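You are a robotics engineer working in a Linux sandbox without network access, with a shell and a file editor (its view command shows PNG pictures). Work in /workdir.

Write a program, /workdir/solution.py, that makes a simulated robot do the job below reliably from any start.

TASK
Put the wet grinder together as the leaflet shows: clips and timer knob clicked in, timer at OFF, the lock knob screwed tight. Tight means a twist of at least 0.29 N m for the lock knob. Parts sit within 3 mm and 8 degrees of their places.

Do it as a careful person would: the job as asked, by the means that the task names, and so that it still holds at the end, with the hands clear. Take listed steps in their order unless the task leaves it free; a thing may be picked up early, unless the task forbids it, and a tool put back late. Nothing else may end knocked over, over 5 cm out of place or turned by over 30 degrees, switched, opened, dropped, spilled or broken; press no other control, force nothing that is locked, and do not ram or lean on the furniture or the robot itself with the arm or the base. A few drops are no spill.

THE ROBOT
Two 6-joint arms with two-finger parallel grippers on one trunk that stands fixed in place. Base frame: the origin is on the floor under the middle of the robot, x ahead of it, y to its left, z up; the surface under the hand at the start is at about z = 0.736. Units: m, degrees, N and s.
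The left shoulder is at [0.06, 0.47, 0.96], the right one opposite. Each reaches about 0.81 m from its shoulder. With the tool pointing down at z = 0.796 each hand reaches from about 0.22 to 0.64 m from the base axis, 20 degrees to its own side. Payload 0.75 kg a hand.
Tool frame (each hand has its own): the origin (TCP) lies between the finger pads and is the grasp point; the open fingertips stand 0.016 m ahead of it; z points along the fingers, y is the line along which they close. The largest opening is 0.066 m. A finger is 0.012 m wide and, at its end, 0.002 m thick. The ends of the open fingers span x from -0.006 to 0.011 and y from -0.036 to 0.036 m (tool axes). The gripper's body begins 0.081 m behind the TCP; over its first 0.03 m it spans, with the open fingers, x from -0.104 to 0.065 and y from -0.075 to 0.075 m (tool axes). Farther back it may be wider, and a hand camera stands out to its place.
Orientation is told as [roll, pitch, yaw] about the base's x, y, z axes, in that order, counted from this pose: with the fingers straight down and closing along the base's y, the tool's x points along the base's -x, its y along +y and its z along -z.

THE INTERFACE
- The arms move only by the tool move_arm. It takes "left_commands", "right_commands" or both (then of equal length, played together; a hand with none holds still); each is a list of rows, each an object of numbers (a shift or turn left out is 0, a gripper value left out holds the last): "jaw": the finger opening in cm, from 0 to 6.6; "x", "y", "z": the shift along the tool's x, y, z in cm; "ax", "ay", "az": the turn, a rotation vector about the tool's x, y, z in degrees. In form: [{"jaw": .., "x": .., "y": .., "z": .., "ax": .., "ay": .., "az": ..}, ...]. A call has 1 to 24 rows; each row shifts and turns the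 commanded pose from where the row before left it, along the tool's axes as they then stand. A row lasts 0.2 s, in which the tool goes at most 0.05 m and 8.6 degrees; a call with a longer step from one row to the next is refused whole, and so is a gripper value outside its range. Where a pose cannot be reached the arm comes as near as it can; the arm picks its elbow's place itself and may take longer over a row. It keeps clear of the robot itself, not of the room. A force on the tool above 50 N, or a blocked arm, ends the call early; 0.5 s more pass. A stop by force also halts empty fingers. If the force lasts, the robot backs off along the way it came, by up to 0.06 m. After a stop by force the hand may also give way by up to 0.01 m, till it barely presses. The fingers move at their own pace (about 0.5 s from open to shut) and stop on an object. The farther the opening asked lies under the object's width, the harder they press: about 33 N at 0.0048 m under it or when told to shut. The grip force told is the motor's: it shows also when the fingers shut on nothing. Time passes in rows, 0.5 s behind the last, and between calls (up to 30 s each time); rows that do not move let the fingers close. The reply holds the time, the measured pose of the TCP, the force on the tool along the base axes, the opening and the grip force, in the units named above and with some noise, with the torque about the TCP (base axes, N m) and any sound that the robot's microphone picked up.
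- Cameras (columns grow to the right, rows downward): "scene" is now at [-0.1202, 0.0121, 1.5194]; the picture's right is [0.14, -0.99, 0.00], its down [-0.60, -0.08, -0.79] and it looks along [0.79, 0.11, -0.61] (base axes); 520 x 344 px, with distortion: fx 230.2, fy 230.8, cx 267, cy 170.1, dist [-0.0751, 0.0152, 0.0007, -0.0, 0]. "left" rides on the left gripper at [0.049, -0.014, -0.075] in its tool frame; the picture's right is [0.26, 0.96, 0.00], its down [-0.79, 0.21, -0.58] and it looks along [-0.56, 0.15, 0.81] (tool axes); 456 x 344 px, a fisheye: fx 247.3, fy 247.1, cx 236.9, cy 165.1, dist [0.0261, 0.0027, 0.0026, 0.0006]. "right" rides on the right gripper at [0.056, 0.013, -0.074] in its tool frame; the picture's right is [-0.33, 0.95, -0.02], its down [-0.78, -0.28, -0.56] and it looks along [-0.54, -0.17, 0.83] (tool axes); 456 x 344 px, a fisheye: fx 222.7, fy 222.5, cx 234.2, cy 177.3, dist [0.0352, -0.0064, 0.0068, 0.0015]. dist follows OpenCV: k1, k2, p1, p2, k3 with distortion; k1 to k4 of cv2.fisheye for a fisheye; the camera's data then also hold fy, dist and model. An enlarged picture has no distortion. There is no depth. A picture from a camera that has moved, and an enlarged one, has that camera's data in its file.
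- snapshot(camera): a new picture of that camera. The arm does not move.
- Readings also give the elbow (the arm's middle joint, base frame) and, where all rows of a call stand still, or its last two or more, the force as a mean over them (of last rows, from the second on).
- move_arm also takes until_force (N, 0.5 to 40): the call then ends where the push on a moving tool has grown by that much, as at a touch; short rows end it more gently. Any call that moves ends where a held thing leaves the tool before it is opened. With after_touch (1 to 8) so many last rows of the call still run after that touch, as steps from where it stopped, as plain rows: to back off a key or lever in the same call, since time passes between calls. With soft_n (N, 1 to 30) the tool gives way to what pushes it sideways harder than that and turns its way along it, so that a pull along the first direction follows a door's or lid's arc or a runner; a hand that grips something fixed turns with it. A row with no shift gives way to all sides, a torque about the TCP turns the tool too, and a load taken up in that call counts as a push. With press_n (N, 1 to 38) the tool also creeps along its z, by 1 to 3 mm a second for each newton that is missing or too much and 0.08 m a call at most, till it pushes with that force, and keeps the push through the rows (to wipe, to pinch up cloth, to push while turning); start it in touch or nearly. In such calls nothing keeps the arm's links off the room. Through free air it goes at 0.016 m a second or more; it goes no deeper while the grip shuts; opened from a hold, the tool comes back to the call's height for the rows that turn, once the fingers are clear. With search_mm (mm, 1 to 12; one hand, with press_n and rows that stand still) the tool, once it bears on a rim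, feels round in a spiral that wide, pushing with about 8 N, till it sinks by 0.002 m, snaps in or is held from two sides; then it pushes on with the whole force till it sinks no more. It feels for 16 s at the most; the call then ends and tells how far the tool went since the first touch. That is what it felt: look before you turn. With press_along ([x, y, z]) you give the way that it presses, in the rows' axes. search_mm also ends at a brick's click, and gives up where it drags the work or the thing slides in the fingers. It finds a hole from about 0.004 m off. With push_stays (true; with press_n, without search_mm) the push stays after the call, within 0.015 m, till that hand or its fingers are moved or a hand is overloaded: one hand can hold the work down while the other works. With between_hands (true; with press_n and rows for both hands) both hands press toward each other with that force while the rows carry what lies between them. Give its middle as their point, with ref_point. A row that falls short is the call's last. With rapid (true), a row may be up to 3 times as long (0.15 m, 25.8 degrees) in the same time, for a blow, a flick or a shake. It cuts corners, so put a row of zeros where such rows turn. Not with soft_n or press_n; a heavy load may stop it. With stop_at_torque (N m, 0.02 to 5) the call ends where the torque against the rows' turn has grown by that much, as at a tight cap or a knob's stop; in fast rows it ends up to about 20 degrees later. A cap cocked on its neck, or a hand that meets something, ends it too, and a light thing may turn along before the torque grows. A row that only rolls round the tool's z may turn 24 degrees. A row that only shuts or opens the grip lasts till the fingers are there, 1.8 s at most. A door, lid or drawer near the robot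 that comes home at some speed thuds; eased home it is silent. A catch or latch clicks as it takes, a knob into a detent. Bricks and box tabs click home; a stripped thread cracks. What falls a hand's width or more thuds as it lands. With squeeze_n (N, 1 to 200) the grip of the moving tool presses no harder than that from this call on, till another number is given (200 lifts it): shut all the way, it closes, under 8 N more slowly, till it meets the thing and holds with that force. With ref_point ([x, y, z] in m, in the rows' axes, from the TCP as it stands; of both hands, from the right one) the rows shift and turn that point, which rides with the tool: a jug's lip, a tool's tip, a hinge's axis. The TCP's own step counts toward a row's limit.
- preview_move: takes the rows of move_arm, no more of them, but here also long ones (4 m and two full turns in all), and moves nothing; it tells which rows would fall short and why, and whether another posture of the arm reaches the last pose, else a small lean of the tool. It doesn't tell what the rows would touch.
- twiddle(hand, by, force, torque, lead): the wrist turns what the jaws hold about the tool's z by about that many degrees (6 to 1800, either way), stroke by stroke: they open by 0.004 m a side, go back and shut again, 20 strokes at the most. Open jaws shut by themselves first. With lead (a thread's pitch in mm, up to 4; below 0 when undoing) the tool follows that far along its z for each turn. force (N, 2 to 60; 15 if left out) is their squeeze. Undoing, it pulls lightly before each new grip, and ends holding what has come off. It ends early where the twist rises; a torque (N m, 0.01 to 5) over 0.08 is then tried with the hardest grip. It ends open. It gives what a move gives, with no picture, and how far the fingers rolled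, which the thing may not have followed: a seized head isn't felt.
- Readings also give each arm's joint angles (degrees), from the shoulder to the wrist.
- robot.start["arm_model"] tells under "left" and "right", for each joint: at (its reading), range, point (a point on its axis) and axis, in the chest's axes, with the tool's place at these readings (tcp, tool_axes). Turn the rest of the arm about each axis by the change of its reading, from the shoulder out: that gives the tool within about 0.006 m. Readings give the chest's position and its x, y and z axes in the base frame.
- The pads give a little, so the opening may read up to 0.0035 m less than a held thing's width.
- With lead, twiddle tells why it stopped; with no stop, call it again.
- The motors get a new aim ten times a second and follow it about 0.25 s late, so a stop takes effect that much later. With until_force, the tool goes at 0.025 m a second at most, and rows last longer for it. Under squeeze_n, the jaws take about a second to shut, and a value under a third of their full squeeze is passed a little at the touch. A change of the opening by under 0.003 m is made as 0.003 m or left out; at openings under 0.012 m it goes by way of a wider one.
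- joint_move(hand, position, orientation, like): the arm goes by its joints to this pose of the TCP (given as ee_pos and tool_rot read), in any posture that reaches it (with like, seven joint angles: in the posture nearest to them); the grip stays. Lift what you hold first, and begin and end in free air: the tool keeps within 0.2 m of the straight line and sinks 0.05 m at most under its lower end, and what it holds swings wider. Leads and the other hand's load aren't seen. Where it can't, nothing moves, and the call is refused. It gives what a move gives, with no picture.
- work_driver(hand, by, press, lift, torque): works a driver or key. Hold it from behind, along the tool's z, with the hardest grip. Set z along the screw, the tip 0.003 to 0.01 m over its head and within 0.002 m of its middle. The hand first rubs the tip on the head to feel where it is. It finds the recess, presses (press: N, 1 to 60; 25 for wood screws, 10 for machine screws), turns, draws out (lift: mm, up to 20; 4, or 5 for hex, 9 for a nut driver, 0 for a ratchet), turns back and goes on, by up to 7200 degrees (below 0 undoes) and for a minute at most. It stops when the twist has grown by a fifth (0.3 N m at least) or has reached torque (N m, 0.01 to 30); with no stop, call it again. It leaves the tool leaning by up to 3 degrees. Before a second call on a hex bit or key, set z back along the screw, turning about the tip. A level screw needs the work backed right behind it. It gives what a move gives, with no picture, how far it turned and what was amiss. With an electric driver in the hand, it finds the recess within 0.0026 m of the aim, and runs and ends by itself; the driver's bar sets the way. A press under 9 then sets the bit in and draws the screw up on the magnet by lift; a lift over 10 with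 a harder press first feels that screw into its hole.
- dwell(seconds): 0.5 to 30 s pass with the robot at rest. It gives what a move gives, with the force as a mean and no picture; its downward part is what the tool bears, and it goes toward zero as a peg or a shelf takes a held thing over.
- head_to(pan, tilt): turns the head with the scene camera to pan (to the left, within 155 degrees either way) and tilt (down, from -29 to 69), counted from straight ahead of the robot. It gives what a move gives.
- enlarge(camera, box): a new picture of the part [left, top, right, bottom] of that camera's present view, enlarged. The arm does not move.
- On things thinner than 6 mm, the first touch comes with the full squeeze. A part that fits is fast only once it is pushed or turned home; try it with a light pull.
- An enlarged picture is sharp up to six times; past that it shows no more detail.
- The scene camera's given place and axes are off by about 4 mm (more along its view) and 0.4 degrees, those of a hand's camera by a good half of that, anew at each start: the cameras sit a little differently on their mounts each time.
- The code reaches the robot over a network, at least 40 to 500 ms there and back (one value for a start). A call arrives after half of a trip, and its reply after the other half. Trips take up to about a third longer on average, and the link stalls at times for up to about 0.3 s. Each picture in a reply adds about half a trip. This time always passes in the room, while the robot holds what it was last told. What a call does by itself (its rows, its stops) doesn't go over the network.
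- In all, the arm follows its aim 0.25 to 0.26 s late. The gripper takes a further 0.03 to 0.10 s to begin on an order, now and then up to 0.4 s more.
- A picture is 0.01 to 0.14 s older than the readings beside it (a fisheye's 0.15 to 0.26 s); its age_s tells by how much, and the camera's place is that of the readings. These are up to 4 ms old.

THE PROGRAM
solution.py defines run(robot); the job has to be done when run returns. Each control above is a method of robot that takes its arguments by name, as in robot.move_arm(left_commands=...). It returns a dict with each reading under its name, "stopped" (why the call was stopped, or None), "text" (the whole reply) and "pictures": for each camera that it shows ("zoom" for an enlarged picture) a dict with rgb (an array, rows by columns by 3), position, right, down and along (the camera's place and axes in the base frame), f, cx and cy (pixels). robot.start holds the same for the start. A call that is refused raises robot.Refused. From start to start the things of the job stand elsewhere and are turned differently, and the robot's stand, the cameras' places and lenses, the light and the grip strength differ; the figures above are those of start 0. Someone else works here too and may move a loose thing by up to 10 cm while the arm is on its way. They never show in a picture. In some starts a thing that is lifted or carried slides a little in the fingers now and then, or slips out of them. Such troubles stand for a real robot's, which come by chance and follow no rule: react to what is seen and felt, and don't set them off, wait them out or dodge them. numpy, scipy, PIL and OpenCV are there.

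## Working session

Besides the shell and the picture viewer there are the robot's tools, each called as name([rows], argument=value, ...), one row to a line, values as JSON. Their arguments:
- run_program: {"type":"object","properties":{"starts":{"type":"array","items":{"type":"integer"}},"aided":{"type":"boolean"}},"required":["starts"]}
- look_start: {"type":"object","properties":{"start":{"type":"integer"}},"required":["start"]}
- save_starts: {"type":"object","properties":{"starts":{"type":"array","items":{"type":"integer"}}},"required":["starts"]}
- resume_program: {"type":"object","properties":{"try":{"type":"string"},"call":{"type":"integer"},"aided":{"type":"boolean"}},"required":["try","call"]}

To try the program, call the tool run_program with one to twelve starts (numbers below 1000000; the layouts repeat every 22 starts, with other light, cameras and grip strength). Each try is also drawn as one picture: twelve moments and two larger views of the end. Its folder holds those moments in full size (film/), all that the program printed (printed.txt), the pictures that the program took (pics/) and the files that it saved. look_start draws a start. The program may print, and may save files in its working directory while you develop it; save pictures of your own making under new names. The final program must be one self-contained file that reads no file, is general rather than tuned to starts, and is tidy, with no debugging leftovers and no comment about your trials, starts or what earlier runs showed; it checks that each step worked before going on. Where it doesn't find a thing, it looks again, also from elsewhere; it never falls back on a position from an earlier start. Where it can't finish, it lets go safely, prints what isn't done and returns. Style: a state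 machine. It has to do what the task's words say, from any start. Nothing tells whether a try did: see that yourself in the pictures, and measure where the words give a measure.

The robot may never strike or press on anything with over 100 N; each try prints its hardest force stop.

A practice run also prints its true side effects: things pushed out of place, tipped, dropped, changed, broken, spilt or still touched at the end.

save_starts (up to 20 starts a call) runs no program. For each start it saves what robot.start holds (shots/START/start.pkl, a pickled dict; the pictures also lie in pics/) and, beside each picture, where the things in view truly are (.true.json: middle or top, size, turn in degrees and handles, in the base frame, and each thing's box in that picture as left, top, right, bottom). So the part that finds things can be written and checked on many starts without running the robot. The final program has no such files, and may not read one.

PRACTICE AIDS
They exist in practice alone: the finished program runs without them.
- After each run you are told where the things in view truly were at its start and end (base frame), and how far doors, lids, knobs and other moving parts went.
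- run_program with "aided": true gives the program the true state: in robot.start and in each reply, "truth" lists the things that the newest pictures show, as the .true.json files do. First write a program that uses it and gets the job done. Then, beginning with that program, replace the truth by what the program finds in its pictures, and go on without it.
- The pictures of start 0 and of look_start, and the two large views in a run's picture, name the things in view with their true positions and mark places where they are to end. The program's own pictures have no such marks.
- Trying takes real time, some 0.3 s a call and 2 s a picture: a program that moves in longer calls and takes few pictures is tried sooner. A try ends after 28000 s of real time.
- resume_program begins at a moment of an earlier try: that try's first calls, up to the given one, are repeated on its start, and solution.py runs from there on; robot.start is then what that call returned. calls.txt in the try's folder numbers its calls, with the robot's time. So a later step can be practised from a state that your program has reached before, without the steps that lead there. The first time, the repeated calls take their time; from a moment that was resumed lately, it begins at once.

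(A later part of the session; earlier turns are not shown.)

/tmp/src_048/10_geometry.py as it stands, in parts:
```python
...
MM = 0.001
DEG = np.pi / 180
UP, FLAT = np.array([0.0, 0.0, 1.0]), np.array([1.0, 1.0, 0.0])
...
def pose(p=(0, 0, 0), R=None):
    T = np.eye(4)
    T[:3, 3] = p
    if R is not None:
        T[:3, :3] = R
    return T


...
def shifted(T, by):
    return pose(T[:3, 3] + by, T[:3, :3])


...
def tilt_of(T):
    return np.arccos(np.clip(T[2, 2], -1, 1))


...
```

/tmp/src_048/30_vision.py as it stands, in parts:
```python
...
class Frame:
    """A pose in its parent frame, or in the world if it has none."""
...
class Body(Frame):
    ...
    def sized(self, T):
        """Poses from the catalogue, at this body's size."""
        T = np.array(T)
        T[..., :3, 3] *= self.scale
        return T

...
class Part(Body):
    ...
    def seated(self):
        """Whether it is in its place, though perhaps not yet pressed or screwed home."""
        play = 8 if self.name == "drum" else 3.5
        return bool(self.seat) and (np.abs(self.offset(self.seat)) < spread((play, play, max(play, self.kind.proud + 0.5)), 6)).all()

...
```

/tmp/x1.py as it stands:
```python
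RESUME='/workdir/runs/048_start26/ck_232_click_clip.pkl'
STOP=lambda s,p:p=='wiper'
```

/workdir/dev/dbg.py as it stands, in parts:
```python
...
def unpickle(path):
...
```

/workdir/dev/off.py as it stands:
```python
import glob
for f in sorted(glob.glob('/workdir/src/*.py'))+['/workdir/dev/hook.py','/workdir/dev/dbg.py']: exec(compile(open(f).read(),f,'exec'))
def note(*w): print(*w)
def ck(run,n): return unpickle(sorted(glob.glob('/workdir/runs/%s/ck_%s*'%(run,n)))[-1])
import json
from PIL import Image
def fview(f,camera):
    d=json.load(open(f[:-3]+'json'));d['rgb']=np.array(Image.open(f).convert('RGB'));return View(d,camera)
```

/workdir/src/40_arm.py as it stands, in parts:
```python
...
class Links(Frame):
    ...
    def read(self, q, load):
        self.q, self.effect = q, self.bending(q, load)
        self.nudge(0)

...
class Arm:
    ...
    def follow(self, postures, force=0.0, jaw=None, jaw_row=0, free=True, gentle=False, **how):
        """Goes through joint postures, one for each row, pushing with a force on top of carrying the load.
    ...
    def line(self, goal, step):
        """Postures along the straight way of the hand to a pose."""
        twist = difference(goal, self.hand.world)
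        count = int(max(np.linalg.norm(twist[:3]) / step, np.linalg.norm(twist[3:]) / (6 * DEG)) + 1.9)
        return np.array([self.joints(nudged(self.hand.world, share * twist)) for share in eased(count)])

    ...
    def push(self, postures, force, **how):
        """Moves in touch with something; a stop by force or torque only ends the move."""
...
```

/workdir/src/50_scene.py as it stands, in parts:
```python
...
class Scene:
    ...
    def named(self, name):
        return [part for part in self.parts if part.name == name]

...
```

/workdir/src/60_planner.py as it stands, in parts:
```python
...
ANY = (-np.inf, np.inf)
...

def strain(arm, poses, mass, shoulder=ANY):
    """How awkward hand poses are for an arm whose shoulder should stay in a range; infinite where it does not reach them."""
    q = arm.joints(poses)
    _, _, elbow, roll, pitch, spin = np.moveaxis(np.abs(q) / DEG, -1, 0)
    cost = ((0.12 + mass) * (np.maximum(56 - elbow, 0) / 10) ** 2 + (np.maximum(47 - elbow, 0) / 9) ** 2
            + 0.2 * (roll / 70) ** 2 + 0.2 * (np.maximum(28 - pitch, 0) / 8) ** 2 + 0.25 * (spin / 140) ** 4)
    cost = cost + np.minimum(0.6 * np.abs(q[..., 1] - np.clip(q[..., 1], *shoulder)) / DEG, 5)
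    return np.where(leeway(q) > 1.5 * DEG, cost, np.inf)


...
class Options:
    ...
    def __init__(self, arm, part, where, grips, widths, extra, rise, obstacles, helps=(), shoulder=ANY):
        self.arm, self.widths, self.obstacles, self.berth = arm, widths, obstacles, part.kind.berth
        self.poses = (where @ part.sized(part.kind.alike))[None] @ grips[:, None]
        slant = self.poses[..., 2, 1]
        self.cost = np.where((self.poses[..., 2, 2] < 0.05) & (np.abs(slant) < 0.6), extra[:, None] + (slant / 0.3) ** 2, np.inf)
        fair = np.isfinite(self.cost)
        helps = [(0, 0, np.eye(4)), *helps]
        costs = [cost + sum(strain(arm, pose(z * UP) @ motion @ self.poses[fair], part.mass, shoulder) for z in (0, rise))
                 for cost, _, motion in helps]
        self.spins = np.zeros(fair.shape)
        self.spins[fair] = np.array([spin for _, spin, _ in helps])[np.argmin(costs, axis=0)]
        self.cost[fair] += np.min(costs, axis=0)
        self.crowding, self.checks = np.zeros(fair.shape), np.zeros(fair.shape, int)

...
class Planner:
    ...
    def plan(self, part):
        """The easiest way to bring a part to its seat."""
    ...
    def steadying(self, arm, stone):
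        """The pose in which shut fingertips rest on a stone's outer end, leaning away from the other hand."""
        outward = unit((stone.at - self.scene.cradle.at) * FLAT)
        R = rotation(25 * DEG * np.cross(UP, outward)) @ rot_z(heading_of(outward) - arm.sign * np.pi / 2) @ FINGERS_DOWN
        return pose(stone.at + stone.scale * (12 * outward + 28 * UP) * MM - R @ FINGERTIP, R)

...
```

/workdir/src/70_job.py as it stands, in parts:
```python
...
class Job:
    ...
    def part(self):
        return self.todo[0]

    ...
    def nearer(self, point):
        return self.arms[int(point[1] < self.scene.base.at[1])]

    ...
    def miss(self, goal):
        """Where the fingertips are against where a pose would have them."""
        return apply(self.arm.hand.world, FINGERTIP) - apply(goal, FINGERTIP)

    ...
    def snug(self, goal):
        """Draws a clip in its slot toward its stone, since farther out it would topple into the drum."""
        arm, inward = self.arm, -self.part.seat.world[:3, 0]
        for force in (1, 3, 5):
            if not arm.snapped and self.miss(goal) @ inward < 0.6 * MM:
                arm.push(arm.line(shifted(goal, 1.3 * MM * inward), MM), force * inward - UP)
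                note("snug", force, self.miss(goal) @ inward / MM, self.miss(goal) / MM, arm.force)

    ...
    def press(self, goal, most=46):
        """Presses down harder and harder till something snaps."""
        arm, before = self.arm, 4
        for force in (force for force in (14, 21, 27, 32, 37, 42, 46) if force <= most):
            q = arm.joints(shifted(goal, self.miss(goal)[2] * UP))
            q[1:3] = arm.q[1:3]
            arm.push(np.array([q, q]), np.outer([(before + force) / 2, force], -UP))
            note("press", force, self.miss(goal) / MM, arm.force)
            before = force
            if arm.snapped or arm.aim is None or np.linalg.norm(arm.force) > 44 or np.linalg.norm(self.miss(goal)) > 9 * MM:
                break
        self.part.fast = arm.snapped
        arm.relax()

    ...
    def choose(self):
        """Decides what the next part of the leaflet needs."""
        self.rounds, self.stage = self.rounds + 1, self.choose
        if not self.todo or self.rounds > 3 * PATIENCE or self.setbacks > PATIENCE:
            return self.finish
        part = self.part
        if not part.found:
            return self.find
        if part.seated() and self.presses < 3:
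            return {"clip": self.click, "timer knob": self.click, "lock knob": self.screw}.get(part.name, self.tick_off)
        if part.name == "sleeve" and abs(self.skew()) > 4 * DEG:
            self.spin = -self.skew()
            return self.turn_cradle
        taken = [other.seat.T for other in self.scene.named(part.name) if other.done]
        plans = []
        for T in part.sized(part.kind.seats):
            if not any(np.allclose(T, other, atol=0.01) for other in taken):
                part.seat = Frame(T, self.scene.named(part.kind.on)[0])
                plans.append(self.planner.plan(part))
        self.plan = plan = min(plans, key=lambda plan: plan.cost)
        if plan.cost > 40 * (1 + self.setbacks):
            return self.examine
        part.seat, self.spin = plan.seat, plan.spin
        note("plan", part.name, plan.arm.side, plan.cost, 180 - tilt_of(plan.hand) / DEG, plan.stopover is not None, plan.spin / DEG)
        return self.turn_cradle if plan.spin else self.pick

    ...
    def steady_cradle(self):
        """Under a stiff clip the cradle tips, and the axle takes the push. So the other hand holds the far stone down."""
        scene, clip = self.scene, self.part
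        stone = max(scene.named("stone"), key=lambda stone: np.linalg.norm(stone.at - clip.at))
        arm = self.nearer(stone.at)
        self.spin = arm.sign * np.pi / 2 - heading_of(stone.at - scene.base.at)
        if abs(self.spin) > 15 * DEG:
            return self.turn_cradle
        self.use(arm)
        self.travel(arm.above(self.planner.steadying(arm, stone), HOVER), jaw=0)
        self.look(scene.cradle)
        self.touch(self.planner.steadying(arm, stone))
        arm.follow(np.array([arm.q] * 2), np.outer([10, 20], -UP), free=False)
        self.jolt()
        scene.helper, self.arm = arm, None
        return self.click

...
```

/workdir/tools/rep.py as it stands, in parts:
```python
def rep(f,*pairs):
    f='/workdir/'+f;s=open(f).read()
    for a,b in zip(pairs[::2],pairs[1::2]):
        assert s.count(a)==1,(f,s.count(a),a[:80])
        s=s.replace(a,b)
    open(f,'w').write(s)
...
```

```bash
cd /workdir && python dev/clips.py 043 045 048 2>&1 | cut -c1-150 | head -70
```

```text
28 r 13 R597 -0.7 /043 2 257 hand+13 sight-14 perr-0.9 bel-1.6 z-1.7 st+4 r+0.4 z+2 t0  st-0 True
30 r 12 R596 -0.6 048 24 265 hand+13 sight-13 perr-0.8 bel-1.4 z-0.6 st+3 r-0.8 z+1 t0  st+1 True
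33 r 13 R593 -1.1 048 45 293 hand+14 sight-14 perr-0.8 bel-1.9 z-1.4 st+2 r+0.8 z+2 t0  st+0 True
33 r 14 R587 -0.5 048 27 288 hand+14 sight-10 perr-0.1 bel-0.6 z-1.6 st+4 r+0.4 z+1 t0  st+0 wiper
34 r 4 R624 -1.0 045 25 239 hand +6 sight-20 perr-0.7 bel-1.7 z-0.8 st+2 r+0.4 z+1 t0  st-1 wiper
34 r 9 R604 -4.6 048 26 279 hand+10 sight+38 perr+1.6 bel-3.0 z+6.7 st-0 r+5.3 z-14 t121 st-2 False
35 r 8 R604 -2.6 048 26 313 hand +8 sight-20 perr+0.5 bel-2.1 z+0.9 st-2 r+5.0 z-13 t117 st-2 False
36 r 4 R628 2.4 045 29 371 hand +3 sight-24 perr-1.6 bel+0.8 z-0.6 st+3 r+6.8 z-3 t41 st+3 False
38 l 30 R611 0.2 043 11 436 hand+31 sight +8 perr-0.5 bel-0.3 z-1.5 st+2 r-0.1 z+1 t0  st-2 wiper
42 l 30 R599 -0.0 045 29 318 hand+30 sight +6 perr+0.7 bel+0.6 z-1.3 st-1 r-0.3 z+2 t0  st-1 True
42 r 11 R586 0.4 /043 7 190 hand+11 sight-14 perr-0.5 bel-0.1 z-0.5 st-0 r-0.1 z-0 t2  st-0 clip
42 r 13 R575 -1.5 048 31 186 hand+13 sight-11 perr-0.6 bel-2.1 z+0.8 st+0 r-0.2 z+2 t0  st-2 True
44 l 31 R592 0.1 /043 4 269 hand+33 sight +6 perr-1.0 bel-0.9 z+0.6 st+1 r+0.9 z+2 t0  st+0 False
45 r 30 R602 -1.1 048 28 271 hand+30 sight +6 perr+0.5 bel-0.6 z-1.2 st+2 r-0.1 z-0 t0  st-2 wiper
48 l 33 R611 2.3 045 33 316 hand+34 sight +6 perr-1.7 bel+0.6 z+1.0 st+3 r+0.1 z+1 t0  st+0 wiper
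48 r 35 R603 -0.1 /043 4 217 hand+35 sight +6 perr-0.4 bel-0.4 z+2.0 st+3 r+1.1 z+2 t0  st+1 False
50 l 34 R602 1.0 043 22 287 hand+35 sight +6 perr-0.4 bel+0.6 z+2.3 st+2 r-0.5 z+2 t0  st+2 True
50 l 34 R610 1.3 045 33 247 hand+34 sight +7 perr-2.0 bel-0.8 z-1.7 st+5 r+0.4 z+2 t0  st-1 True
50 l 35 R603 -0.8 045 44 237 hand+35 sight+10 perr+0.5 bel-0.3 z-2.8 st-1 r-0.6 z+2 t0  st-1 True
50 r 34 R604 -2.1 048 26 217 hand+35 sight +5 perr-0.7 bel-2.9 z+1.3 st+3 r-0.0 z+2 t0  st-1 False
52 r 34 R596 -0.7 /043 2 213 hand+35 sight +5 perr-2.0 bel-2.7 z-0.7 st+4 r-0.1 z+2 t0  st-2 True
54 l 34 R579 -1.2 048 28 225 hand+35 sight +6 perr-0.3 bel-1.5 z+1.5 st-1 r+0.9 z+2 t0  st-1 True
54 l 34 R602 1.4 043 22 343 hand+34 sight +6 perr-1.0 bel+0.4 z+1.8 st+2 r+1.4 z+2 t0  st+2 True
54 l 35 R603 1.5 045 44 294 hand+34 sight +9 perr-0.7 bel+0.8 z-1.1 st+4 r+0.0 z+1 t0  st-1 wiper
54 r 35 R593 -1.0 048 45 260 hand+36 sight +7 perr-0.9 bel-1.9 z+2.6 st+4 r+0.7 z+2 t0  st+1 clip
54 r 36 R605 0.5 /043 6 216 hand+36 sight +6 perr-1.5 bel-1.0 z-0.8 st-2 r+0.7 z+2 t0  st-2 True
55 r 33 R589 -0.2 045 23 266 hand+34 sight +6 perr-1.0 bel-1.3 z+1.9 st+4 r+0.6 z+2 t0  st-1 True
55 r 34 R587 0.9 048 27 236 hand+35 sight +6 perr-1.8 bel-0.8 z+0.3 st+4 r+0.3 z+1 t0  st-1 clip
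55 r 34 R596 -1.9 048 24 221 hand+35 sight +6 perr+0.4 bel-1.6 z+1.7 st-1 r+0.2 z-0 t2  st-1 True
55 r 35 R589 0.3 /043 1 269 hand+35 sight +6 perr-1.7 bel-1.4 z+0.7 st+3 r+0.5 z+2 t0  st+2 True
56 r 35 R603 1.4 /043 4 317 hand+35 sight +7 perr-1.6 bel-0.2 z-0.4 st+4 r+0.5 z+2 t0  st+0 True
57 l 36 R581 2.0 /043 6 266 hand+36 sight +6 perr-1.9 bel+0.1 z+2.9 st+0 r-0.7 z+2 t0  st+0 True
57 r 31 R575 0.0 048 31 216 hand+30 sight +4 perr-1.5 bel-1.4 z-0.2 st+5 r+1.0 z+1 t0  st-2 wiper
57 r 35 R590 0.5 /043 1 319 hand+36 sight +6 perr-1.7 bel-1.1 z+0.5 st+3 r+0.1 z+2 t0  st-1 True
57 r 35 R593 2.0 048 45 217 hand+35 sight +6 perr-3.1 bel-1.1 z+1.7 st+4 r+0.8 z+1 t0  st+1 clip
58 r 24 R524 0.4 045 32 195 hand+25 sight -3 perr-0.6 bel-0.3 z-1.5 st+1 r-0.6 z+2 t0  st-2 True
58 r 34 R589 1.5 045 23 212 hand+35 sight +6 perr-2.3 bel-0.8 z-0.5 st+4 r+0.2 z+2 t1  st+1 True
59 r 21 R530 -1.6 048 54 213 hand+22 sight -8 perr+0.5 bel-1.1 z-1.0 st-1 r+0.5 z+2 t0  st-0 True
59 r 25 R522 -1.4 043 10 204 hand+26 sight +1 perr+0.6 bel-0.8 z-0.6 st-1 r+0.7 z+1 t2  st+0 True
59 r 35 R588 0.8 /043 7 222 hand+35 sight +7 perr-1.4 bel-0.6 z-0.3 st-0 r+0.8 z+2 t0  st-1 True
62 l 33 R566 1.0 /043 3 310 hand+33 sight +6 perr-1.5 bel-0.5 z+0.5 st+3 r+0.8 z+2 t0  st-1 True
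63 l 23 R510 1.5 /043 8 342 hand+24 sight -3 perr-1.0 bel+0.5 z-2.0 st+1 r-0.0 z+2 t0  st-0 True
63 l 29 R518 3.7 045 30 280 hand+29 sight +0 perr-0.5 bel+3.2 z+0.0 st+1 r+6.2 z-14 t120 st-1 
64 l 31 R518 1.8 045 30 236 hand+31 sight +2 perr-1.1 bel+0.7 z+1.6 st+3 r+5.4 z-2 t58 st+1 clip
65 l 35 R563 -0.5 045 25 209 hand+35 sight +6 perr-0.7 bel-1.2 z-0.5 st+1 r-0.8 z-0 t0  st-1 clip
66 r 23 R530 -1.9 048 54 257 hand+23 sight -6 perr+0.2 bel-1.7 z-0.4 st+0 r+0.7 z+2 t0  st+0 True
72 r 27 R524 -1.3 045 32 238 hand+28 sight -1 perr-2.0 bel-3.3 z-0.0 st+1 r-0.6 z+2 t0  st-2 True
73 r 28 R522 -0.3 043 10 248 hand+28 sight +3 perr+0.3 bel-0.0 z+1.2 st-0 r-0.4 z+2 t0  st+1 True
```

```bash
cd /workdir && cat src/50_scene.py; cat dev/off.py tools/rep.py
```

```text
# ---------------------------------------------------------------- finding things

CELL = 4 * MM
GRID = np.stack(np.meshgrid(np.arange(0.18, 0.92, CELL), np.arange(-0.64, 0.64, CELL), 0.0, indexing="ij"), -1)[:, :, 0]
CUBE = np.array([(x, y, z) for x in (-1, 1) for y in (-1, 1) for z in (-1, 1)])


class Palette:
    """Sorts colours by their log ratios of red and of blue to green."""
    NAMES = ("wood", "table", "grey", "yellow", "red", "blue", "green")

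    def __init__(self):
        self.centres = np.array([(0.23, -0.45), (-0.16, -0.16), (0.03, -0.08), (0.27, -1.15), (0.85, -0.25),
                                 (-0.42, 0.38), (-0.46, -0.55)])
        self.widths = np.array([(0.07, 0.1), (0.06, 0.08), (0.06, 0.08), (0.1, 0.3), (0.25, 0.3), (0.2, 0.2), (0.15, 0.15)])
        self.wood_light = 165.0

    def classify(self, rgb):
        tone = np.log(rgb + 5)
        hue = tone[..., [0, 2]] - tone[..., 1:2]
        odds = np.exp(-0.5 * (((hue[..., None, :] - self.centres) / self.widths) ** 2).sum(-1)) / self.widths.prod(1)
        return hue, odds / (odds.sum(-1, keepdims=True) + 1e-9)

    def adapt(self, rgb):
        """Takes on the light and the colour cast of a picture of the table."""
        rgb = rgb[rgb.max(-1) > 70]
        for _ in range(3):
            hue, shares = self.classify(rgb)
            for k in range(3):
                self.centres[k] = np.average(hue, axis=0, weights=shares[:, k] + 1e-9)
        self.wood_light = np.average(rgb.max(-1), weights=shares[:, 0] + 1e-9)

    def share(self, colour, rgb):
        shares = self.classify(rgb)[1]
        low, high = {"dark": (-1, 0.55), "grey": (0.2, 1.1), "white": (0.62, 9)}.get(colour, (None, None))
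        if low is None:
            return shares[..., self.NAMES.index(colour)]
        light = rgb.max(-1) / self.wood_light
        return shares[..., 2] * np.clip(0.5 + 4 * np.minimum(light - low, high - light), 0, 1)


class Eye:
    """A camera that takes whole and enlarged pictures."""

    def __init__(self, robot, name, camera):
        self.robot, self.name, self.camera = robot, name, camera
        self.lens = View(robot.start["pictures"][name], camera)
        self.palette = Palette()

    def whole(self):
        return View(self.robot.snapshot(camera=self.name)["pictures"][self.name], self.camera)

    def zoom(self, points):
        uv = self.lens.project(points)
        low = np.clip(uv.min(0), 0, self.lens.size - 30)
        high = np.clip(uv.max(0), low + 30, self.lens.size)
        reply = self.robot.enlarge(camera=self.name, box=np.r_[low, high].tolist())
        return View(reply["pictures"]["zoom"], self.camera)

    def close_up(self, point, radius):
        return self.zoom(point + radius * (CUBE * [1, 1, 0]) @ self.camera.world[:3, :3].T)


class Scene:
    """Where the table, the boards and the parts are."""

    def __init__(self, robot, belief, arms):
        self.robot, self.belief, self.arms = robot, belief, arms
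        self.parts = [Part(kind) for kind in catalogue() for _ in range(max(1, len(kind.seats)))]
        self.base, self.drum, self.cradle = (self.named(name)[0] for name in ("base", "drum", "cradle"))
        self.table = Body(Shape(box(100, 1200, -900, 900, -200, 0, drawn=False)))
        belief.put(self.table, None, pose((0, 0, 0.74)), spread((0, 0, 8), 0))
        self.deck = Body(DECK)
        self.boards = []
        self.helper = None  # the arm that holds the work down while the other works
        self.sides = {arm: self.table.at + (0.57, arm.sign * 0.29, 0) for arm in arms}
        self.front = None  # the table's near edge, as a line that gives x for y
        self.palette = Palette()
        self.head = Eye(robot, "scene", Frame())
        self.eyes = {arm: Eye(robot, arm.side, arm.camera) for arm in arms}

    def named(self, name):
        return [part for part in self.parts if part.name == name]

    def known(self, *without):
        return [part for part in self.parts if part.found and part not in without]

    def screens(self):
        """All that can stand in the way of a look."""
        return self.known() + [body for arm in self.arms for body in arm.fingers]

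    def obstacles(self, *without):
        hand = [self.helper.palm, *self.helper.fingers] if self.helper else []
        return self.known(*without) + self.boards + [self.table, self.deck] + hand

    def supports(self, part):
        """What the part can lie on, from the table up, each with its height."""
        tops = [(self.table, 0)] + [(board, BOARD) for board in self.boards]
        tops += [(body, TOPS[body.name]) for body in self.known(part) if body.name in TOPS]
        return sorted(((body, body.point(top * MM * UP)[2]) for body, top in tops), key=lambda support: support[1])

    def ground(self, points, part=None, brink=3 * MM):
        """The points let down onto what is under them, or onto a board whose edge is nearer than the brink."""
        points = np.array(points, float)
        for body, height in self.supports(part):
            margin = brink if body in self.boards else 3 * MM
            points[body.distance(points * FLAT + (height - 4 * MM) * UP, margin + MM) < margin, 2] = height
        return points

    def grounded(self, part, T, eye):
        """A pose moved along the line of sight onto the highest support that is then under it."""
        middle, bottom = apply(T, part.shape.middle), apply(T, part.cloud())[:, 2].min()
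        for _, height in self.supports(part)[::-1]:
            shift = (middle - eye) * (height - bottom) / (middle - eye)[2]
            if abs(self.ground([middle + shift], part, min(part.shape.half[:2].min(), 0.02))[0, 2] - height) < MM:
                break
        return shifted(T, shift)

    # the table and the boards

    def overview(self):
        return self.head.zoom(GRID[[0, -1]][:, [0, 160, -1]].reshape(-1, 3) + (self.table.at[2] + 0.02) * UP)

    def survey(self):
        self.robot.head_to(pan=0, tilt=47)
        told = camera_pose(self.robot.snapshot(camera="scene")["pictures"]["scene"])
        self.belief.put(self.head.camera, None, told, spread(5, 0.4))
        wide = self.overview()
        self.palette.adapt(sample(wide.rgb, wide.project(self.ground(GRID[30:140, 40:-40]))))
        self.map_table(wide)
        self.search(self.head, wide, self.parts)
        self.map_table(wide)

    def map_table(self, view):
        level = GRID + self.table.at[2] * UP
        rgb = sample(view.rgb, view.project(level))
        green = self.palette.share("table", rgb) > 0.5
        green &= rgb[..., 1] > 0.62 * np.median(rgb[green, 1])
        green = cv2.morphologyEx(green.astype(np.uint8), cv2.MORPH_OPEN, np.ones((2, 7)))
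        self.table_area = cv2.fillConvexPoly(0 * green, cv2.convexHull(cv2.findNonZero(green)), 1) > 0
        y, x = GRID[0, 60:-60, 1], GRID[self.table_area.argmax(0)[60:-60], 0, 0]
        self.front = np.polyfit(y, x, 1)

        wood = self.palette.share("wood", sample(view.rgb, view.project(level + BOARD * MM * UP))) > 0.5
        wood[wood] = view.unhidden(level[wood] + BOARD * MM * UP, [self.base] * self.base.found)
        wood = cv2.morphologyEx((wood & self.table_area).astype(np.uint8), cv2.MORPH_OPEN, np.ones((3, 3)))
        _, patches = cv2.connectedComponents(wood)
        wood &= np.bincount(patches.ravel())[patches] > 24
        self.boards = []
        for side in (-1, 1):
            cells = GRID[(wood > 0) & (side * (GRID[..., 1] - self.corridor(wood)) > 0)]
            if len(cells) > 300:
                corners = cv2.boxPoints(cv2.minAreaRect(np.float32(cells[:, :2] / MM)))
                shape = Shape(Block([(x, y, z) for x, y in corners for z in (-100, BOARD)], drawn=False))
                self.boards.append(Body(shape, parent=self.table))

    @staticmethod
    def corridor(wood):
        """The y that parts the wood into a left and a right board."""
        y, split = GRID[wood > 0, 1], 0.0
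        for _ in range(5):
            if y.min() < split < y.max():
                split = (np.percentile(y[y < split], 90) + np.percentile(y[y > split], 10)) / 2
        return split

    # parts

    def unexplained(self, part, view):
        """The ground's cells, and those in front of which is something unknown and not much larger than the part."""
        ground = self.ground(GRID, part) + 3 * MM * UP
        rgb = sample(view.rgb, view.project(ground))
        strange = self.palette.share("wood", rgb) + self.palette.share("table", rgb) < 0.7
        strange[strange] = view.unhidden(ground[strange], self.screens())
        low = ground[..., 2] < self.table.at[2] + 0.015
        if part.shape.reach < 0.12:
            large = cv2.blur(np.float32(strange & low), (20, 20)) > 0.85
            strange &= cv2.dilate(np.uint8(large), np.ones((23, 23))) == 0
        return ground, strange & self.table_area & (part.handled | low)

    def candidates(self, part, view):
        """Spots of the ground, best first, over which a patch has the part's colour and size."""
        ground, strange = self.unexplained(part, view)
        share = self.palette.share(part.kind.colour, sample(view.rgb, view.project(ground))) * strange
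        width = np.sqrt(part.shape.half[0] * part.shape.half[1]) / CELL
        patch = cv2.GaussianBlur(share, (0, 0), 0.6 * width) - 0.8 * cv2.GaussianBlur(share, (0, 0), 1.5 * width)
        peaks = (patch == cv2.dilate(patch, np.ones((5, 5)))) & (patch > max(0.03, 0.2 * patch.max()))
        spots = ground[peaks][np.argsort(-patch[peaks])[:5]] - 3 * MM * UP
        sight = view.camera.at - spots
        return spots + sight * [1, 1, 0] / sight[:, 2:] * min(part.shape.half.min(), BASE_TOP * MM)

    def guesses(self, part, view, spot):
        """Poses near a spot, best first, in which the part's outline meets edges."""
        pixel, reach, scored = view.pixel_size(spot), part.shape.reach, []
        blur = float(np.clip(round(0.03 * reach / pixel), 1, 5))
        for rest in part.kind.rests:
            for yaw in np.arange(0, part.kind.period(rest), 6 if reach > 0.08 else 12):
                part.T = part.resting(spot, rot_z(yaw * DEG) @ rest)
                _, uv, normals = view.outline(part, self.known(), 2 * blur + 1)
                if len(uv) > 10:
                    shift, score = view.best_shift(uv, normals, int((8 * MM + 0.4 * reach) / pixel), blur)
                    moved = view.project(part.middle + np.diag([MM, MM, 0]))
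                    by = np.linalg.solve((moved[:2] - moved[2]).T / MM, shift)
                    scored.append((score, shifted(part.T, np.r_[by, 0])))
        best = []
        for score, T in sorted(scored, key=lambda entry: -entry[0]):
            if all(np.linalg.norm(difference(T, other)[3:]) > 40 * DEG for other in best):
                best.append(T)
        return [self.grounded(part, T, view.camera.at) for T in best[:3]]

    def try_pose(self, part, view, T):
        """Fits the part from a pose on the ground; gives how well edges and colour bear it out."""
        radius = part.shape.half[:2].min() * 0.8 if part.last_seen and part.shape.reach < 0.08 else 6 * MM
        around = self.ground(apply(T, part.shape.middle) + radius * CUBE, part)[:, 2]
        rise = 6 if np.ptp(around) > MM else 1.5 if part.name == "stone" else 0.4
        tilt = 10 if np.ptp(around) > MM and part.last_seen else 0.3
        self.belief.put(part, self.table, inverse(self.table.T) @ T, spread((20, 20, rise), (tilt, tilt, 15)))
        match, = self.belief.fit([(view, part)], self.screens(), (9, 6, 4, 3, 2)[2 * (part.shape.reach < 0.08):])
        fitting = min(self.tinted(part, view) / part.kind.tint, self.apart(part, view) / 0.4)
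        hidden = len(view.outline(part)[0]) - match.count
        if part is self.base and not self.stub_shows(view):
            fitting = min(fitting, 0.6)
        refuted = sum(np.linalg.norm(point - part.at) < 6 * MM for point in part.last_seen)
        inside = any(other.distance(part.middle[None], MM)[0] < -2 * MM for other in self.known(part))
        return match.score * match.count / (match.count + 4 + 0.3 * hidden) * min(1.0, fitting) * 0.85 ** refuted * (not inside)

    def tinted(self, part, view, *also):
        """The share of the part that shows in its colour."""
        rgb = view.colours(part, self.screens())
        return sum(self.palette.share(colour, rgb).sum() for colour in (part.kind.colour, *also)) / (len(rgb) + 1)

    def stub_shows(self, view):
        """Whether the base has its dark timer stub where its pose would put it."""
        inner, outer = (np.median(sample(view.rgb, view.project(self.base.point(MM * (STUB + r * Round.spokes(1, 0.3))))))
                        for r in (4.5, 11))
        return inner < 0.7 * outer

    def apart(self, part, view):
        """The share of the ground around a part that shows bare, as it does not around a picture of the part."""
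        ring = self.ground(part.middle + (part.shape.reach + 4 * MM) * Round.spokes(1, 0.15), part)
        ring = ring[view.unhidden(ring + MM * UP, self.screens() + [part])]
        rgb = sample(view.rgb, view.project(ring))
        bare = self.palette.share("wood", rgb) + self.palette.share("table", rgb)
        return np.maximum(bare, ring[:, 2] > self.table.at[2] + 0.02).sum() / (len(ring) + 0.1)

    def trial(self, part, view, T):
        """The score and the pose that a fit from a pose would give."""
        memory = self.belief.remember()
        result = self.try_pose(part, view, T), view, part.world
        self.belief.recall(memory)
        return result

    @staticmethod
    def rivals(part, view, T):
        """Turned or shifted poses that are easily mistaken for a given one."""
        angles = [a for a in (-12, 12, 90, 180, 270) if abs(a) < part.kind.period(np.eye(3))]
        pivots = [apply(T, part.shape.middle), T[:3, 3]][:1 + (np.linalg.norm(part.shape.middle[:2]) > MM)]
        aside = 0.1 * part.shape.reach * unit((T[:3, 3] - view.camera.at) * FLAT)
        return [about(pivot, rot_z(a * DEG)) @ T for pivot in pivots for a in angles] + [shifted(T, s * aside) for s in (-1, 1)]

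    def search(self, eye, wide, wanted):
        """Looks for those of the wanted parts that are missing."""
        ground = self.ground(GRID[self.table_area][::3])
        self.palette = eye.palette = Palette()
        self.palette.adapt(sample(wide.rgb, wide.project(ground[wide.shows(wide.project(ground))])))
        views = []
        for part in sorted((p for p in wanted if not p.found), key=lambda p: -p.shape.reach):
            part.found = bool(part.lost_at_seat and self.in_seat(part, eye) or self.on_ground(part, eye, wide, views))

    def on_ground(self, part, eye, wide, views):
        """Whether a missing part shows lying somewhere. The close-ups that this takes are added to the views."""
        best, reach = (0, None, None), part.shape.reach
        for spot in self.candidates(part, wide):
            middle = spot + part.shape.half[2] * UP
            radius = max(1.15 * reach, reach + 0.02, 0.15 * np.linalg.norm(middle - eye.camera.at))
            view = next((v for v, r in views if r < 1.4 * radius
                         and v.shows(v.project(middle), 1.1 * reach / v.pixel_size(middle))), None)
            if view is None:
                view = eye.close_up(middle, radius)
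                views.append((view, radius))
            part.parent, part.scale = None, self.belief.scale
            best = max([best] + [self.trial(part, view, T) for T in self.guesses(part, view, spot)], key=first)
            if best[0] > 0.55:
                break
        before = 0.25
        while best[0] > before + 0.03:
            before, view, T = best
            best = max([best] + [self.trial(part, view, rival) for rival in self.rivals(part, view, T)], key=first)
        score, view, T = best
        if score > 0.44:
            self.try_pose(part, view, self.grounded(part, T, view.camera.at))
            self.read_mark(part, view)
        return score > 0.44

    def in_seat(self, part, eye):
        """Whether a part shows in its seat."""
        memory, self.palette = self.belief.remember(), eye.palette
        self.belief.put(part, part.seat.parent, part.seat.T, spread((2, 2, 3), 3))
        if eye.lens.shows(eye.lens.project(part.middle)):
            view = eye.close_up(part.middle, part.shape.reach + 0.04)
            match = self.belief.observe(view, [part], self.screens(), []).get(part)
            note("in seat", part.name, match and match.score, self.tinted(part, view), self.bared(part, view))
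            if match and match.score > 0.4 and self.tinted(part, view) > part.kind.tint and self.bared(part, view) < 0.34:
                return True
        self.belief.recall(memory)
        return False

    def bared(self, part, view):
        """How clearly the edges show that the part should hide."""
        others, scores = [body for body in self.screens() if body is not part], []
        for body in self.known(part):
            points, uv, normals = view.outline(body, others)
            scores += list(view.agreement(uv, normals)[part.hides(body.point(points), view.camera.at)]) if len(uv) else []
        return sum(scores) / (len(scores) + 30)

    def hiding_places(self, part):
        """Where the hands should look for a part that the head does not see."""
        top = self.base.point(BASE_TOP * MM * UP)
        places = part.last_seen[-1:] + part.last_seen[:-1][:1]
        for arm, side in self.sides.items():
            places += [top + (x, arm.sign * 0.06, 0) for x in (0.06, -0.06)] + [side + (x, 0, 0) for x in (0.15, -0.1)]
        return self.ground(places)

    def read_mark(self, part, view):
        """Turns the timer knob round if its white mark shows on the other half of its fin."""
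        if part.name == "timer knob":
            points = part.point(np.array([(s * x, y, 24.6) for s in (1, -1) for y in (-1.5, 0, 1.5) for x in range(5, 12)]) * MM)
            if view.unhidden(points, self.screens()).all() and unit(part.local(view.camera.at))[2] > 0.4:
                ahead, behind = sample(view.rgb, view.project(points))[:, 1].reshape(2, 3, -1).mean(2).max(1)
                if behind > 1.3 * ahead:
                    part.T = part.T @ pose(R=rot_z(np.pi))

    # looking from a hand

    def calibrate_camera(self, arm):
        """Finds how the camera sits on its hand from where it shows the fingers."""
        view = self.eyes[arm].lens
        start = self.belief.sweep(view, arm.fingers, arm.fingers)
        self.belief.fit([(view, finger) for finger in arm.fingers], arm.fingers, (6, 4, 3, 2, 1.5), start)

    def look(self, arm, lead=(), view=None):
        """Updates the belief from a picture of a hand's camera; gives the parts that are not where they were expected."""
        view, self.palette = view or self.eyes[arm].whole(), self.eyes[arm].palette
        groups = [[part for part in lead if (part is arm.held) == held] for held in (False, True)]
        amiss = self.amiss(view, self.belief.observe(view, self.known(), self.screens(), groups))
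        for part in set(lead) - set(amiss):
            self.read_mark(part, view)
        return amiss

    def inspect(self, arm, part, *beside):
        """Looks at a part that may have been nudged or lie tilted; tells whether it is there."""
        view, memory, results = self.eyes[arm].whole(), self.belief.remember(), []
        for handicap, doubt in ((0, spread((1, 1, 0.2), (0.2, 0.2, 2))), (0.15, spread((5, 5, 3), (12, 12, 8)))):
            self.belief.recall(memory)
            self.belief.loosen(part, doubt)
            there = (self.base if part.done else part) not in self.look(arm, [part, *beside], view)
            score = Match(view, part, self.screens(), 1).score - handicap
            results.append((there and (score > 0.35 or not handicap), score, self.belief.remember()))
            if part.done or score > 0.6:
                break
        there, _, memory = max(results, key=lambda result: result[:2])
        self.belief.recall(memory)
        return there

    def amiss(self, view, matches):
        built = {part: match.count * (match.score - SEEN) for part, match in matches.items() if part.done and part.name != "stone"}
        amiss = [self.base] * int(sum(built.values()) < -8 or built.get(self.cradle, 0) < -25)
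        colourless = [part for part in self.named("clip") if part in matches and self.tinted(part, view, "wood") < 0.45]
        return amiss + [part for part, match in matches.items() if not part.done and (match.score < SEEN or part in colourless)]

    def check_base(self):
        """Looks whether the base has moved, and finds it again if it has."""
        view = self.head.close_up(self.base.middle, 0.3)
        built, memory, fits = [part for part in self.parts if part.done], self.belief.remember(), []
        for shift, turn in ((0.5, 0.3), (15, 4), (45, 10)):
            self.belief.recall(memory)
            self.belief.loosen(self.base, spread((shift, shift, 0), (0, 0, turn)))
            matches = self.belief.observe(view, built, self.screens(), [])
            fits.append((sum(match.count * match.score for match in matches.values()) - shift, self.belief.remember()))
            if self.base in matches and matches[self.base].score > 0.7:
                break
        self.belief.recall(max(fits, key=first)[1])
        if self.cradle in matches:
            self.check_cradle(view)

    def check_cradle(self, view):
        """Finds how far the cradle is turned on the shaft."""
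        cradle, screens = self.cradle, self.screens() + [arm.palm for arm in self.arms]
        start, fits = cradle.T, [(0.25, cradle.T)]
        for angle in range(-90, 90, 3):
            cradle.T = start @ pose(R=rot_z(angle * DEG))
            _, uv, normals = view.outline(cradle, screens)
            fits.append((view.agreement(uv, normals, 1).sum() / (len(uv) + 20) + 0.05 * (angle == 0), cradle.T))
        cradle.T = max(fits, key=first)[1]
        self.belief.loosen(cradle, spread(0, (0, 0, 3 * (cradle.T is not start))))
import glob
for f in sorted(glob.glob('/workdir/src/*.py'))+['/workdir/dev/hook.py','/workdir/dev/dbg.py']: exec(compile(open(f).read(),f,'exec'))
def note(*w): print(*w)
def ck(run,n): return unpickle(sorted(glob.glob('/workdir/runs/%s/ck_%s*'%(run,n)))[-1])
import json
from PIL import Image
def fview(f,camera):
    d=json.load(open(f[:-3]+'json'));d['rgb']=np.array(Image.open(f).convert('RGB'));return View(d,camera)
def rep(f,*pairs):
    f='/workdir/'+f;s=open(f).read()
    for a,b in zip(pairs[::2],pairs[1::2]):
        assert s.count(a)==1,(f,s.count(a),a[:80])
        s=s.replace(a,b)
    open(f,'w').write(s)
def between(f,a,b,new):
    f='/workdir/'+f;s=open(f).read();assert s.count(a)==1,(f,s.count(a),a);i=s.index(a);j=s.index(b,i+len(a)) if b else len(s)
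    open(f,'w').write(s[:i]+new+s[j:])
```

```bash
cd /workdir && grep -n "seat" src/30_vision.py | head; PYTHONPATH=tools python - <<'E'
from rep import *
rep('src/60_planner.py',
"""        costs = [cost + sum(strain(arm, pose(z * UP) @ motion @ self.poses[fair], part.mass, shoulder) for z in (0, rise))
""",
"""        care = 0.6 if part.name == "clip" and np.allclose(where, part.seat.world) else part.mass
        costs = [cost + sum(strain(arm, pose(z * UP) @ motion @ self.poses[fair], care, shoulder) for z in (0, rise))
""",
'''def strain(arm, poses, mass, shoulder=ANY):
    """How awkward hand poses are for an arm whose shoulder should stay in a range; infinite where it does not reach them."""
''',
'''def strain(arm, poses, care, shoulder=ANY):
    """How awkward hand poses are for an arm whose shoulder should stay in a range; infinite where it does not reach them.

    The more care a heavy load or a fine fit needs, the more a stretched elbow counts.
    """
''',
"(0.12 + mass)","(0.12 + care)",
"(12 * outward + 28 * UP)","(14 * outward + 28 * UP)")
rep('src/70_job.py',
"arm.push(arm.line(shifted(goal, 1.3 * MM * inward), MM), force * inward - UP)",
"arm.push(arm.line(shifted(goal, (1.3 * inward - UP) * MM), MM), force * inward - 1.5 * UP)",
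"""            if arm.snapped or arm.aim is None or np.linalg.norm(arm.force) > 44 or np.linalg.norm(self.miss(goal)) > 9 * MM:
""",
"""            strained = arm.aim is None or np.linalg.norm(arm.force) > 44 and not self.scene.helper
            if arm.snapped or strained or np.linalg.norm(self.miss(goal)) > 9 * MM:
""",
"if part.seated() and self.presses < 3:","if part.seated() and self.presses < (5 if part.name == \"clip\" else 3):",
"""        arm = self.nearer(stone.at)
""",
"""        arm = self.nearer(stone.at) if self.presses == 1 else self.arms[self.presses % 2]
""",
"arm.follow(np.array([arm.q] * 2), np.outer([10, 20], -UP), free=False)",
"arm.push(np.array([arm.q] * 3), np.outer([12, 21, 29], -UP))")
E
python tools/build.py dev/hook.py dev/dbg.py /tmp/x1.py
cat > /tmp/t.py <<'E'
exec(open('/workdir/dev/off.py').read())
import time
for f in sorted(glob.glob('/workdir/runs/04[58]_start*/ck_*pick_clip*')):
    J=unpickle(f);p=J.part;old=J.plan
    taken=[o.seat.T for o in J.scene.named('clip') if o.done];plans=[]
    t=time.time()
    for T in p.sized(p.kind.seats):
        if not any(np.allclose(T,o,atol=.01) for o in taken):
            p.seat=Frame(T,J.scene.cradle);plans.append(J.planner.plan(p))
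    n=min(plans,key=lambda q:q.cost)
    d=lambda q:'%s %.1f lean%.0f %s sp%.0f'%(q.arm.side[0],q.cost,180-tilt_of(q.hand)/DEG,'STOP' if q.stopover is not None else '',q.spin/DEG)
    print(f[14:33],'rest%.0f'%(tilt_of(p.world)/DEG),'|',d(old),'|',d(n),'%.0fs'%(time.time()-t))
E
python /tmp/t.py
```

```text
75:        self.found = self.handled = self.fast = self.lost_at_seat = False
77:        self.seat = None
82:        self.lost_at_seat |= bool(self.seat) and np.linalg.norm((self.at - self.seat.at) * FLAT) < 0.03
89:    def seated(self):
92:        return bool(self.seat) and (np.abs(self.offset(self.seat)) < spread((play, play, max(play, self.kind.proud + 0.5)), 6)).all()
2732 lines
045_start23/ck_179_ rest90 | r 12.5 lean30 STOP sp0 | r 12.6 lean30 STOP sp0 15s
045_start23/ck_196_ rest90 | r 2.7 lean58  sp0 | r 2.7 lean58  sp0 1s
045_start23/ck_232_ rest90 | r 10.3 lean30 STOP sp0 | r 10.4 lean30 STOP sp0 6s
045_start23/ck_248_ rest90 | r 3.1 lean58  sp0 | r 3.2 lean58  sp0 1s
045_start25/ck_177_ rest90 | r 10.4 lean20 STOP sp0 | r 10.4 lean20 STOP sp0 13s
045_start25/ck_191_ rest90 | l 3.6 lean58  sp0 | l 3.6 lean58  sp0 2s
045_start25/ck_221_ rest0 | r 6.0 lean4  sp0 | r 9.9 lean4  sp0 4s
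045_start29/ck_284_ rest90 | r 15.5 lean20 STOP sp0 | r 16.8 lean20 STOP sp0 6s
045_start29/ck_299_ rest90 | l 8.5 lean58  sp0 | l 9.9 lean58  sp-30 3s
045_start29/ck_350_ rest0 | r 4.9 lean0  sp0 | r 7.5 lean0  sp0 0s
045_start30/ck_203_ rest90 | r 9.5 lean10 STOP sp0 | r 9.5 lean10 STOP sp0 12s
045_start30/ck_217_ rest90 | l 1.8 lean62  sp0 | l 1.8 lean62  sp0 1s
045_start30/ck_248_ rest0 | r 9.1 lean32 STOP sp0 | r 9.1 lean32 STOP sp0 7s
045_start30/ck_263_ rest91 | l 3.2 lean67  sp0 | l 3.2 lean67  sp0 1s
045_start32/ck_165_ rest90 | r 8.8 lean20 STOP sp0 | r 8.8 lean20 STOP sp0 18s
045_start32/ck_178_ rest90 | r 1.9 lean66  sp0 | r 1.9 lean66  sp0 1s
045_start32/ck_210_ rest90 | r 7.8 lean30 STOP sp0 | r 7.8 lean30 STOP sp0 6s
045_start32/ck_224_ rest90 | r 2.0 lean70  sp0 | r 2.0 lean70  sp0 1s
045_start33/ck_200_ rest90 | r 10.2 lean0 STOP sp0 | r 11.8 lean0 STOP sp0 7s
045_start33/ck_229_ rest90 | l 2.6 lean58  sp0 | l 4.0 lean58  sp0 1s
045_start33/ck_280_ rest90 | r 21.1 lean0 STOP sp0 | r 22.8 lean0 STOP sp0 3s
045_start33/ck_296_ rest90 | l 15.4 lean58  sp0 | l 17.1 lean58  sp0 1s
045_start44/ck_203_ rest90 | r 10.2 lean0 STOP sp0 | r 11.8 lean0 STOP sp0 8s
045_start44/ck_218_ rest90 | l 4.8 lean58  sp0 | l 6.3 lean58  sp15 1s
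045_start44/ck_258_ rest90 | r 9.5 lean0 STOP sp0 | r 9.9 lean0 STOP sp0 5s
045_start44/ck_276_ rest90 | l 4.4 lean58  sp0 | l 4.8 lean58  sp0 1s
048_start24/ck_178_ rest90 | r 10.6 lean10 STOP sp0 | r 11.0 lean10 STOP sp0 14s
048_start24/ck_199_ rest90 | r 2.4 lean58  sp0 | r 2.9 lean58  sp0 1s
048_start24/ck_248_ rest0 | r 2.4 lean8  sp0 | r 3.7 lean8  sp0 0s
048_start26/ck_181_ rest90 | r 9.6 lean10 STOP sp0 | r 11.0 lean30 STOP sp0 21s
048_start26/ck_198_ rest90 | r 3.2 lean58  sp0 | r 4.9 lean58  sp0 1s
048_start26/ck_261_ rest2 | r 3.9 lean8  sp0 | r 4.6 lean4  sp0 1s
048_start26/ck_296_ rest0 | r 0.6 lean4  sp0 | r 1.6 lean4  sp0 1s
048_start26/ck_511_ rest90 | r 9.4 lean30 STOP sp0 | r 10.5 lean30 STOP sp0 20s
048_start27/ck_197_ rest90 | r 15.0 lean20 STOP sp0 | r 15.2 lean20 STOP sp0 24s
048_start27/ck_220_ rest90 | r 4.3 lean58  sp0 | r 4.7 lean58  sp0 13s
048_start27/ck_240_ rest90 | r 19.1 lean10 STOP sp0 | r 22.1 lean10 STOP sp0 13s
048_start27/ck_263_ rest90 | r 10.9 lean78  sp0 | r 13.6 lean78  sp0 11s
048_start28/ck_175_ rest90 | r 25.2 lean40 STOP sp0 | r 27.1 lean40 STOP sp0 22s
048_start28/ck_191_ rest90 | l 17.5 lean62 STOP sp0 | l 17.6 lean62 STOP sp0 21s
048_start28/ck_207_ rest90 | l 2.8 lean58  sp0 | l 2.9 lean58  sp0 1s
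048_start28/ck_240_ rest90 | r 12.1 lean10 STOP sp0 | r 13.2 lean10 STOP sp0 10s
048_start28/ck_254_ rest90 | r 5.9 lean58  sp0 | r 7.0 lean58  sp0 1s
048_start31/ck_169_ rest0 | r 0.1 lean8  sp0 | r 0.4 lean8  sp0 1s
048_start31/ck_198_ rest0 | r 1.0 lean28  sp0 | r 1.1 lean32  sp0 0s
048_start45/ck_187_ rest90 | r 10.9 lean30 STOP sp0 | r 11.3 lean30 STOP sp0 9s
048_start45/ck_203_ rest90 | r 2.6 lean58  sp0 | r 3.0 lean58  sp0 1s
048_start45/ck_221_ rest90 | r 14.9 lean30 STOP sp0 | r 15.3 lean30 STOP sp0 5s
048_start45/ck_243_ rest90 | r 2.7 lean58  sp0 | r 3.2 lean58  sp0 1s
048_start45/ck_273_ rest1 | r 2.8 lean8  sp0 | r 3.9 lean8  sp0 1s
048_start54/ck_182_ rest90 | r 9.0 lean20 STOP sp0 | r 9.0 lean20 STOP sp0 19s
048_start54/ck_195_ rest90 | r 2.0 lean70  sp0 | r 2.0 lean70  sp0 1s
048_start54/ck_225_ rest90 | r 8.0 lean30 STOP sp0 | r 8.0 lean30 STOP sp0 8s
048_start54/ck_239_ rest90 | r 2.2 lean70  sp0 | r 2.2 lean70  sp0 0s
```

resume_program(try="048_start26", call=232, aided=true)

```text
start 26: the program ran to its end; ended at 665 s after 119 calls; force stops 0; side effects: the hand isn't clear of wg drum; picture: runs/055_start26/film.png
truly, at the start (base frame, m): grinder motor base middle [0.493, 0.038, 0.844], turned -83.0 degrees; drive coupling middle [0.333, -0.192, 0.75], turned 93.0 degrees; grinder drum middle [0.396, 0.334, 0.788], turned 142.0 degrees; seal collar middle [0.449, -0.215, 0.75], turned 175.0 degrees; roller cradle middle [0.636, -0.195, 0.777], turned -54.0 degrees; roller stone middle [0.51, -0.176, 0.773], turned -80.0 degrees; batter wiper middle [0.627, -0.323, 0.766], turned 101.0 degrees; roller stone middle [0.525, -0.279, 0.772], turned 100.0 degrees; batter wiper middle [0.544, -0.372, 0.766], turned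 122.0 degrees; thrust washer middle [0.378, -0.326, 0.749], turned -137.0 degrees; drum cover middle [0.695, 0.332, 0.756], turned 132.0 degrees; axle clip middle [0.425, -0.17, 0.756], turned -25.0 degrees; axle clip middle [0.356, -0.256, 0.75], turned -77.0 degrees; lock knob middle [0.405, -0.382, 0.759], turned -122.0 degrees; timer knob middle [0.443, -0.337, 0.757], turned 168.0 degrees; parts board middle [0.512, 0.323, 0.739], turned -89.0 degrees
truly, at the end (base frame, m): grinder motor base middle [0.408, 0.007, 0.844], turned -84.0 degrees; grinder drum middle [0.43, 0.009, 0.874], turned 138.0 degrees; roller cradle middle [0.43, 0.009, 0.882], turned -103.0 degrees; roller stone middle [0.44, 0.051, 0.87], turned -104.0 degrees; batter wiper middle [0.627, -0.323, 0.766], turned 101.0 degrees; roller stone middle [0.42, -0.034, 0.87], turned 77.0 degrees; batter wiper middle [0.544, -0.372, 0.766], turned 122.0 degrees; pressure sleeve middle [0.505, 0.412, 0.753], turned -171.0 degrees; thrust washer middle [0.377, -0.326, 0.749], turned -137.0 degrees; drum cover middle [0.695, 0.332, 0.756], turned 132.0 degrees; axle clip middle [0.447, 0.081, 0.889], turned -98.0 degrees; axle clip middle [0.412, -0.063, 0.889], turned 80.0 degrees; lock knob middle [0.405, -0.382, 0.759], turned -122.0 degrees; timer knob middle [0.442, -0.337, 0.757], turned 168.0 degrees; parts board middle [0.524, -0.274, 0.741], turned -80.0 degrees; parts board middle [0.512, 0.323, 0.739], turned -89.0 degrees
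left: ['wiper']
```

```bash
cd /workdir && grep -E "press|clicked|SOUND|plan|snug|insert|seated|TROUBLE|stopped|steady|turned" runs/055*/log.txt | cut -c1-170 | head -120
```

```text
241 494s press 14 [-0.2, 2.1, -4.1] [11.5, 15.1, 17.3]
242 496s press 21 [-0.7, 2.3, -4.3] [2.2, 4.2, 16.2]
243 496s press 27 [-1.2, 2.0, -4.3] [12.8, 16.3, 23.7]
244 498s press 32 [-1.8, 1.2, -4.6] [5.1, 7.1, 24.3]
247 500s clicked False True [0.1, 0.1, 1.4, -1.1, 0.2, -2.6]
247 500s == steady_cradle clip cpu 3 mem 484
257 514s turned -4.6
257 514s == steady_cradle clip cpu 5 mem 484
274 543s press 14 [0.9, 0.5, -3.5] [10.2, 12.1, 14.1]
275 544s press 21 [0.1, 0.4, -4.2] [16.6, 16.9, 20.9]
276 545s press 27 [-0.4, 0.0, -4.5] [-1.4, -0.1, 18.6]
277 546s SOUND ['heard: snap']
277 546s press 32 [-0.9, -0.3, -5.4] [17.7, 20.9, 25.7]
280 549s clicked True True [-0.1, 0.9, 2.4, 1.3, 2.0, 1.4]
285 558s plan clip right 3.9 31.7 False -15.0
293 570s turned -21.0
293 570s plan clip right 2.7 31.7 False 0.0
310 600s == insert clip cpu 13 mem 484
311 601s insert 0 [0.086, 0.077, -0.337] [6.6, 5.7, 12.8]
312 603s snug 1 1.0 [-0.1, -1.0, 0.1] [16.8, 20.3, -2.1]
316 606s seated clip True [0.8, 0.9, 0.1, 0.1, -0.8, 2.4]
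321 620s press 14 [-0.3, 0.3, -2.2] [-9.4, 9.3, 8.3]
322 621s press 21 [-1.0, 0.7, -2.3] [-7.2, 5.8, 12.5]
323 622s press 27 [-2.7, 1.6, -2.5] [16.3, -17.5, 26.5]
324 624s press 32 [-5.1, 2.6, -2.9] [-4.3, 1.8, 22.3]
327 626s clicked False True [0.5, 0.2, 0.5, 1.1, -0.3, 4.1]
327 626s == steady_cradle clip cpu 15 mem 484
340 651s press 14 [0.7, -1.2, -3.6] [2.4, -3.7, 12.0]
341 652s press 21 [-0.6, -0.8, -4.4] [12.3, -13.0, 20.5]
342 653s press 27 [-1.0, -0.7, -4.8] [5.8, -7.5, 21.5]
343 654s SOUND ['heard: snap']
343 654s press 32 [-1.2, -0.5, -6.0] [10.7, -13.0, 25.6]
346 656s clicked True True [0.6, -0.8, 2.8, -1.4, -1.1, 6.3]
```

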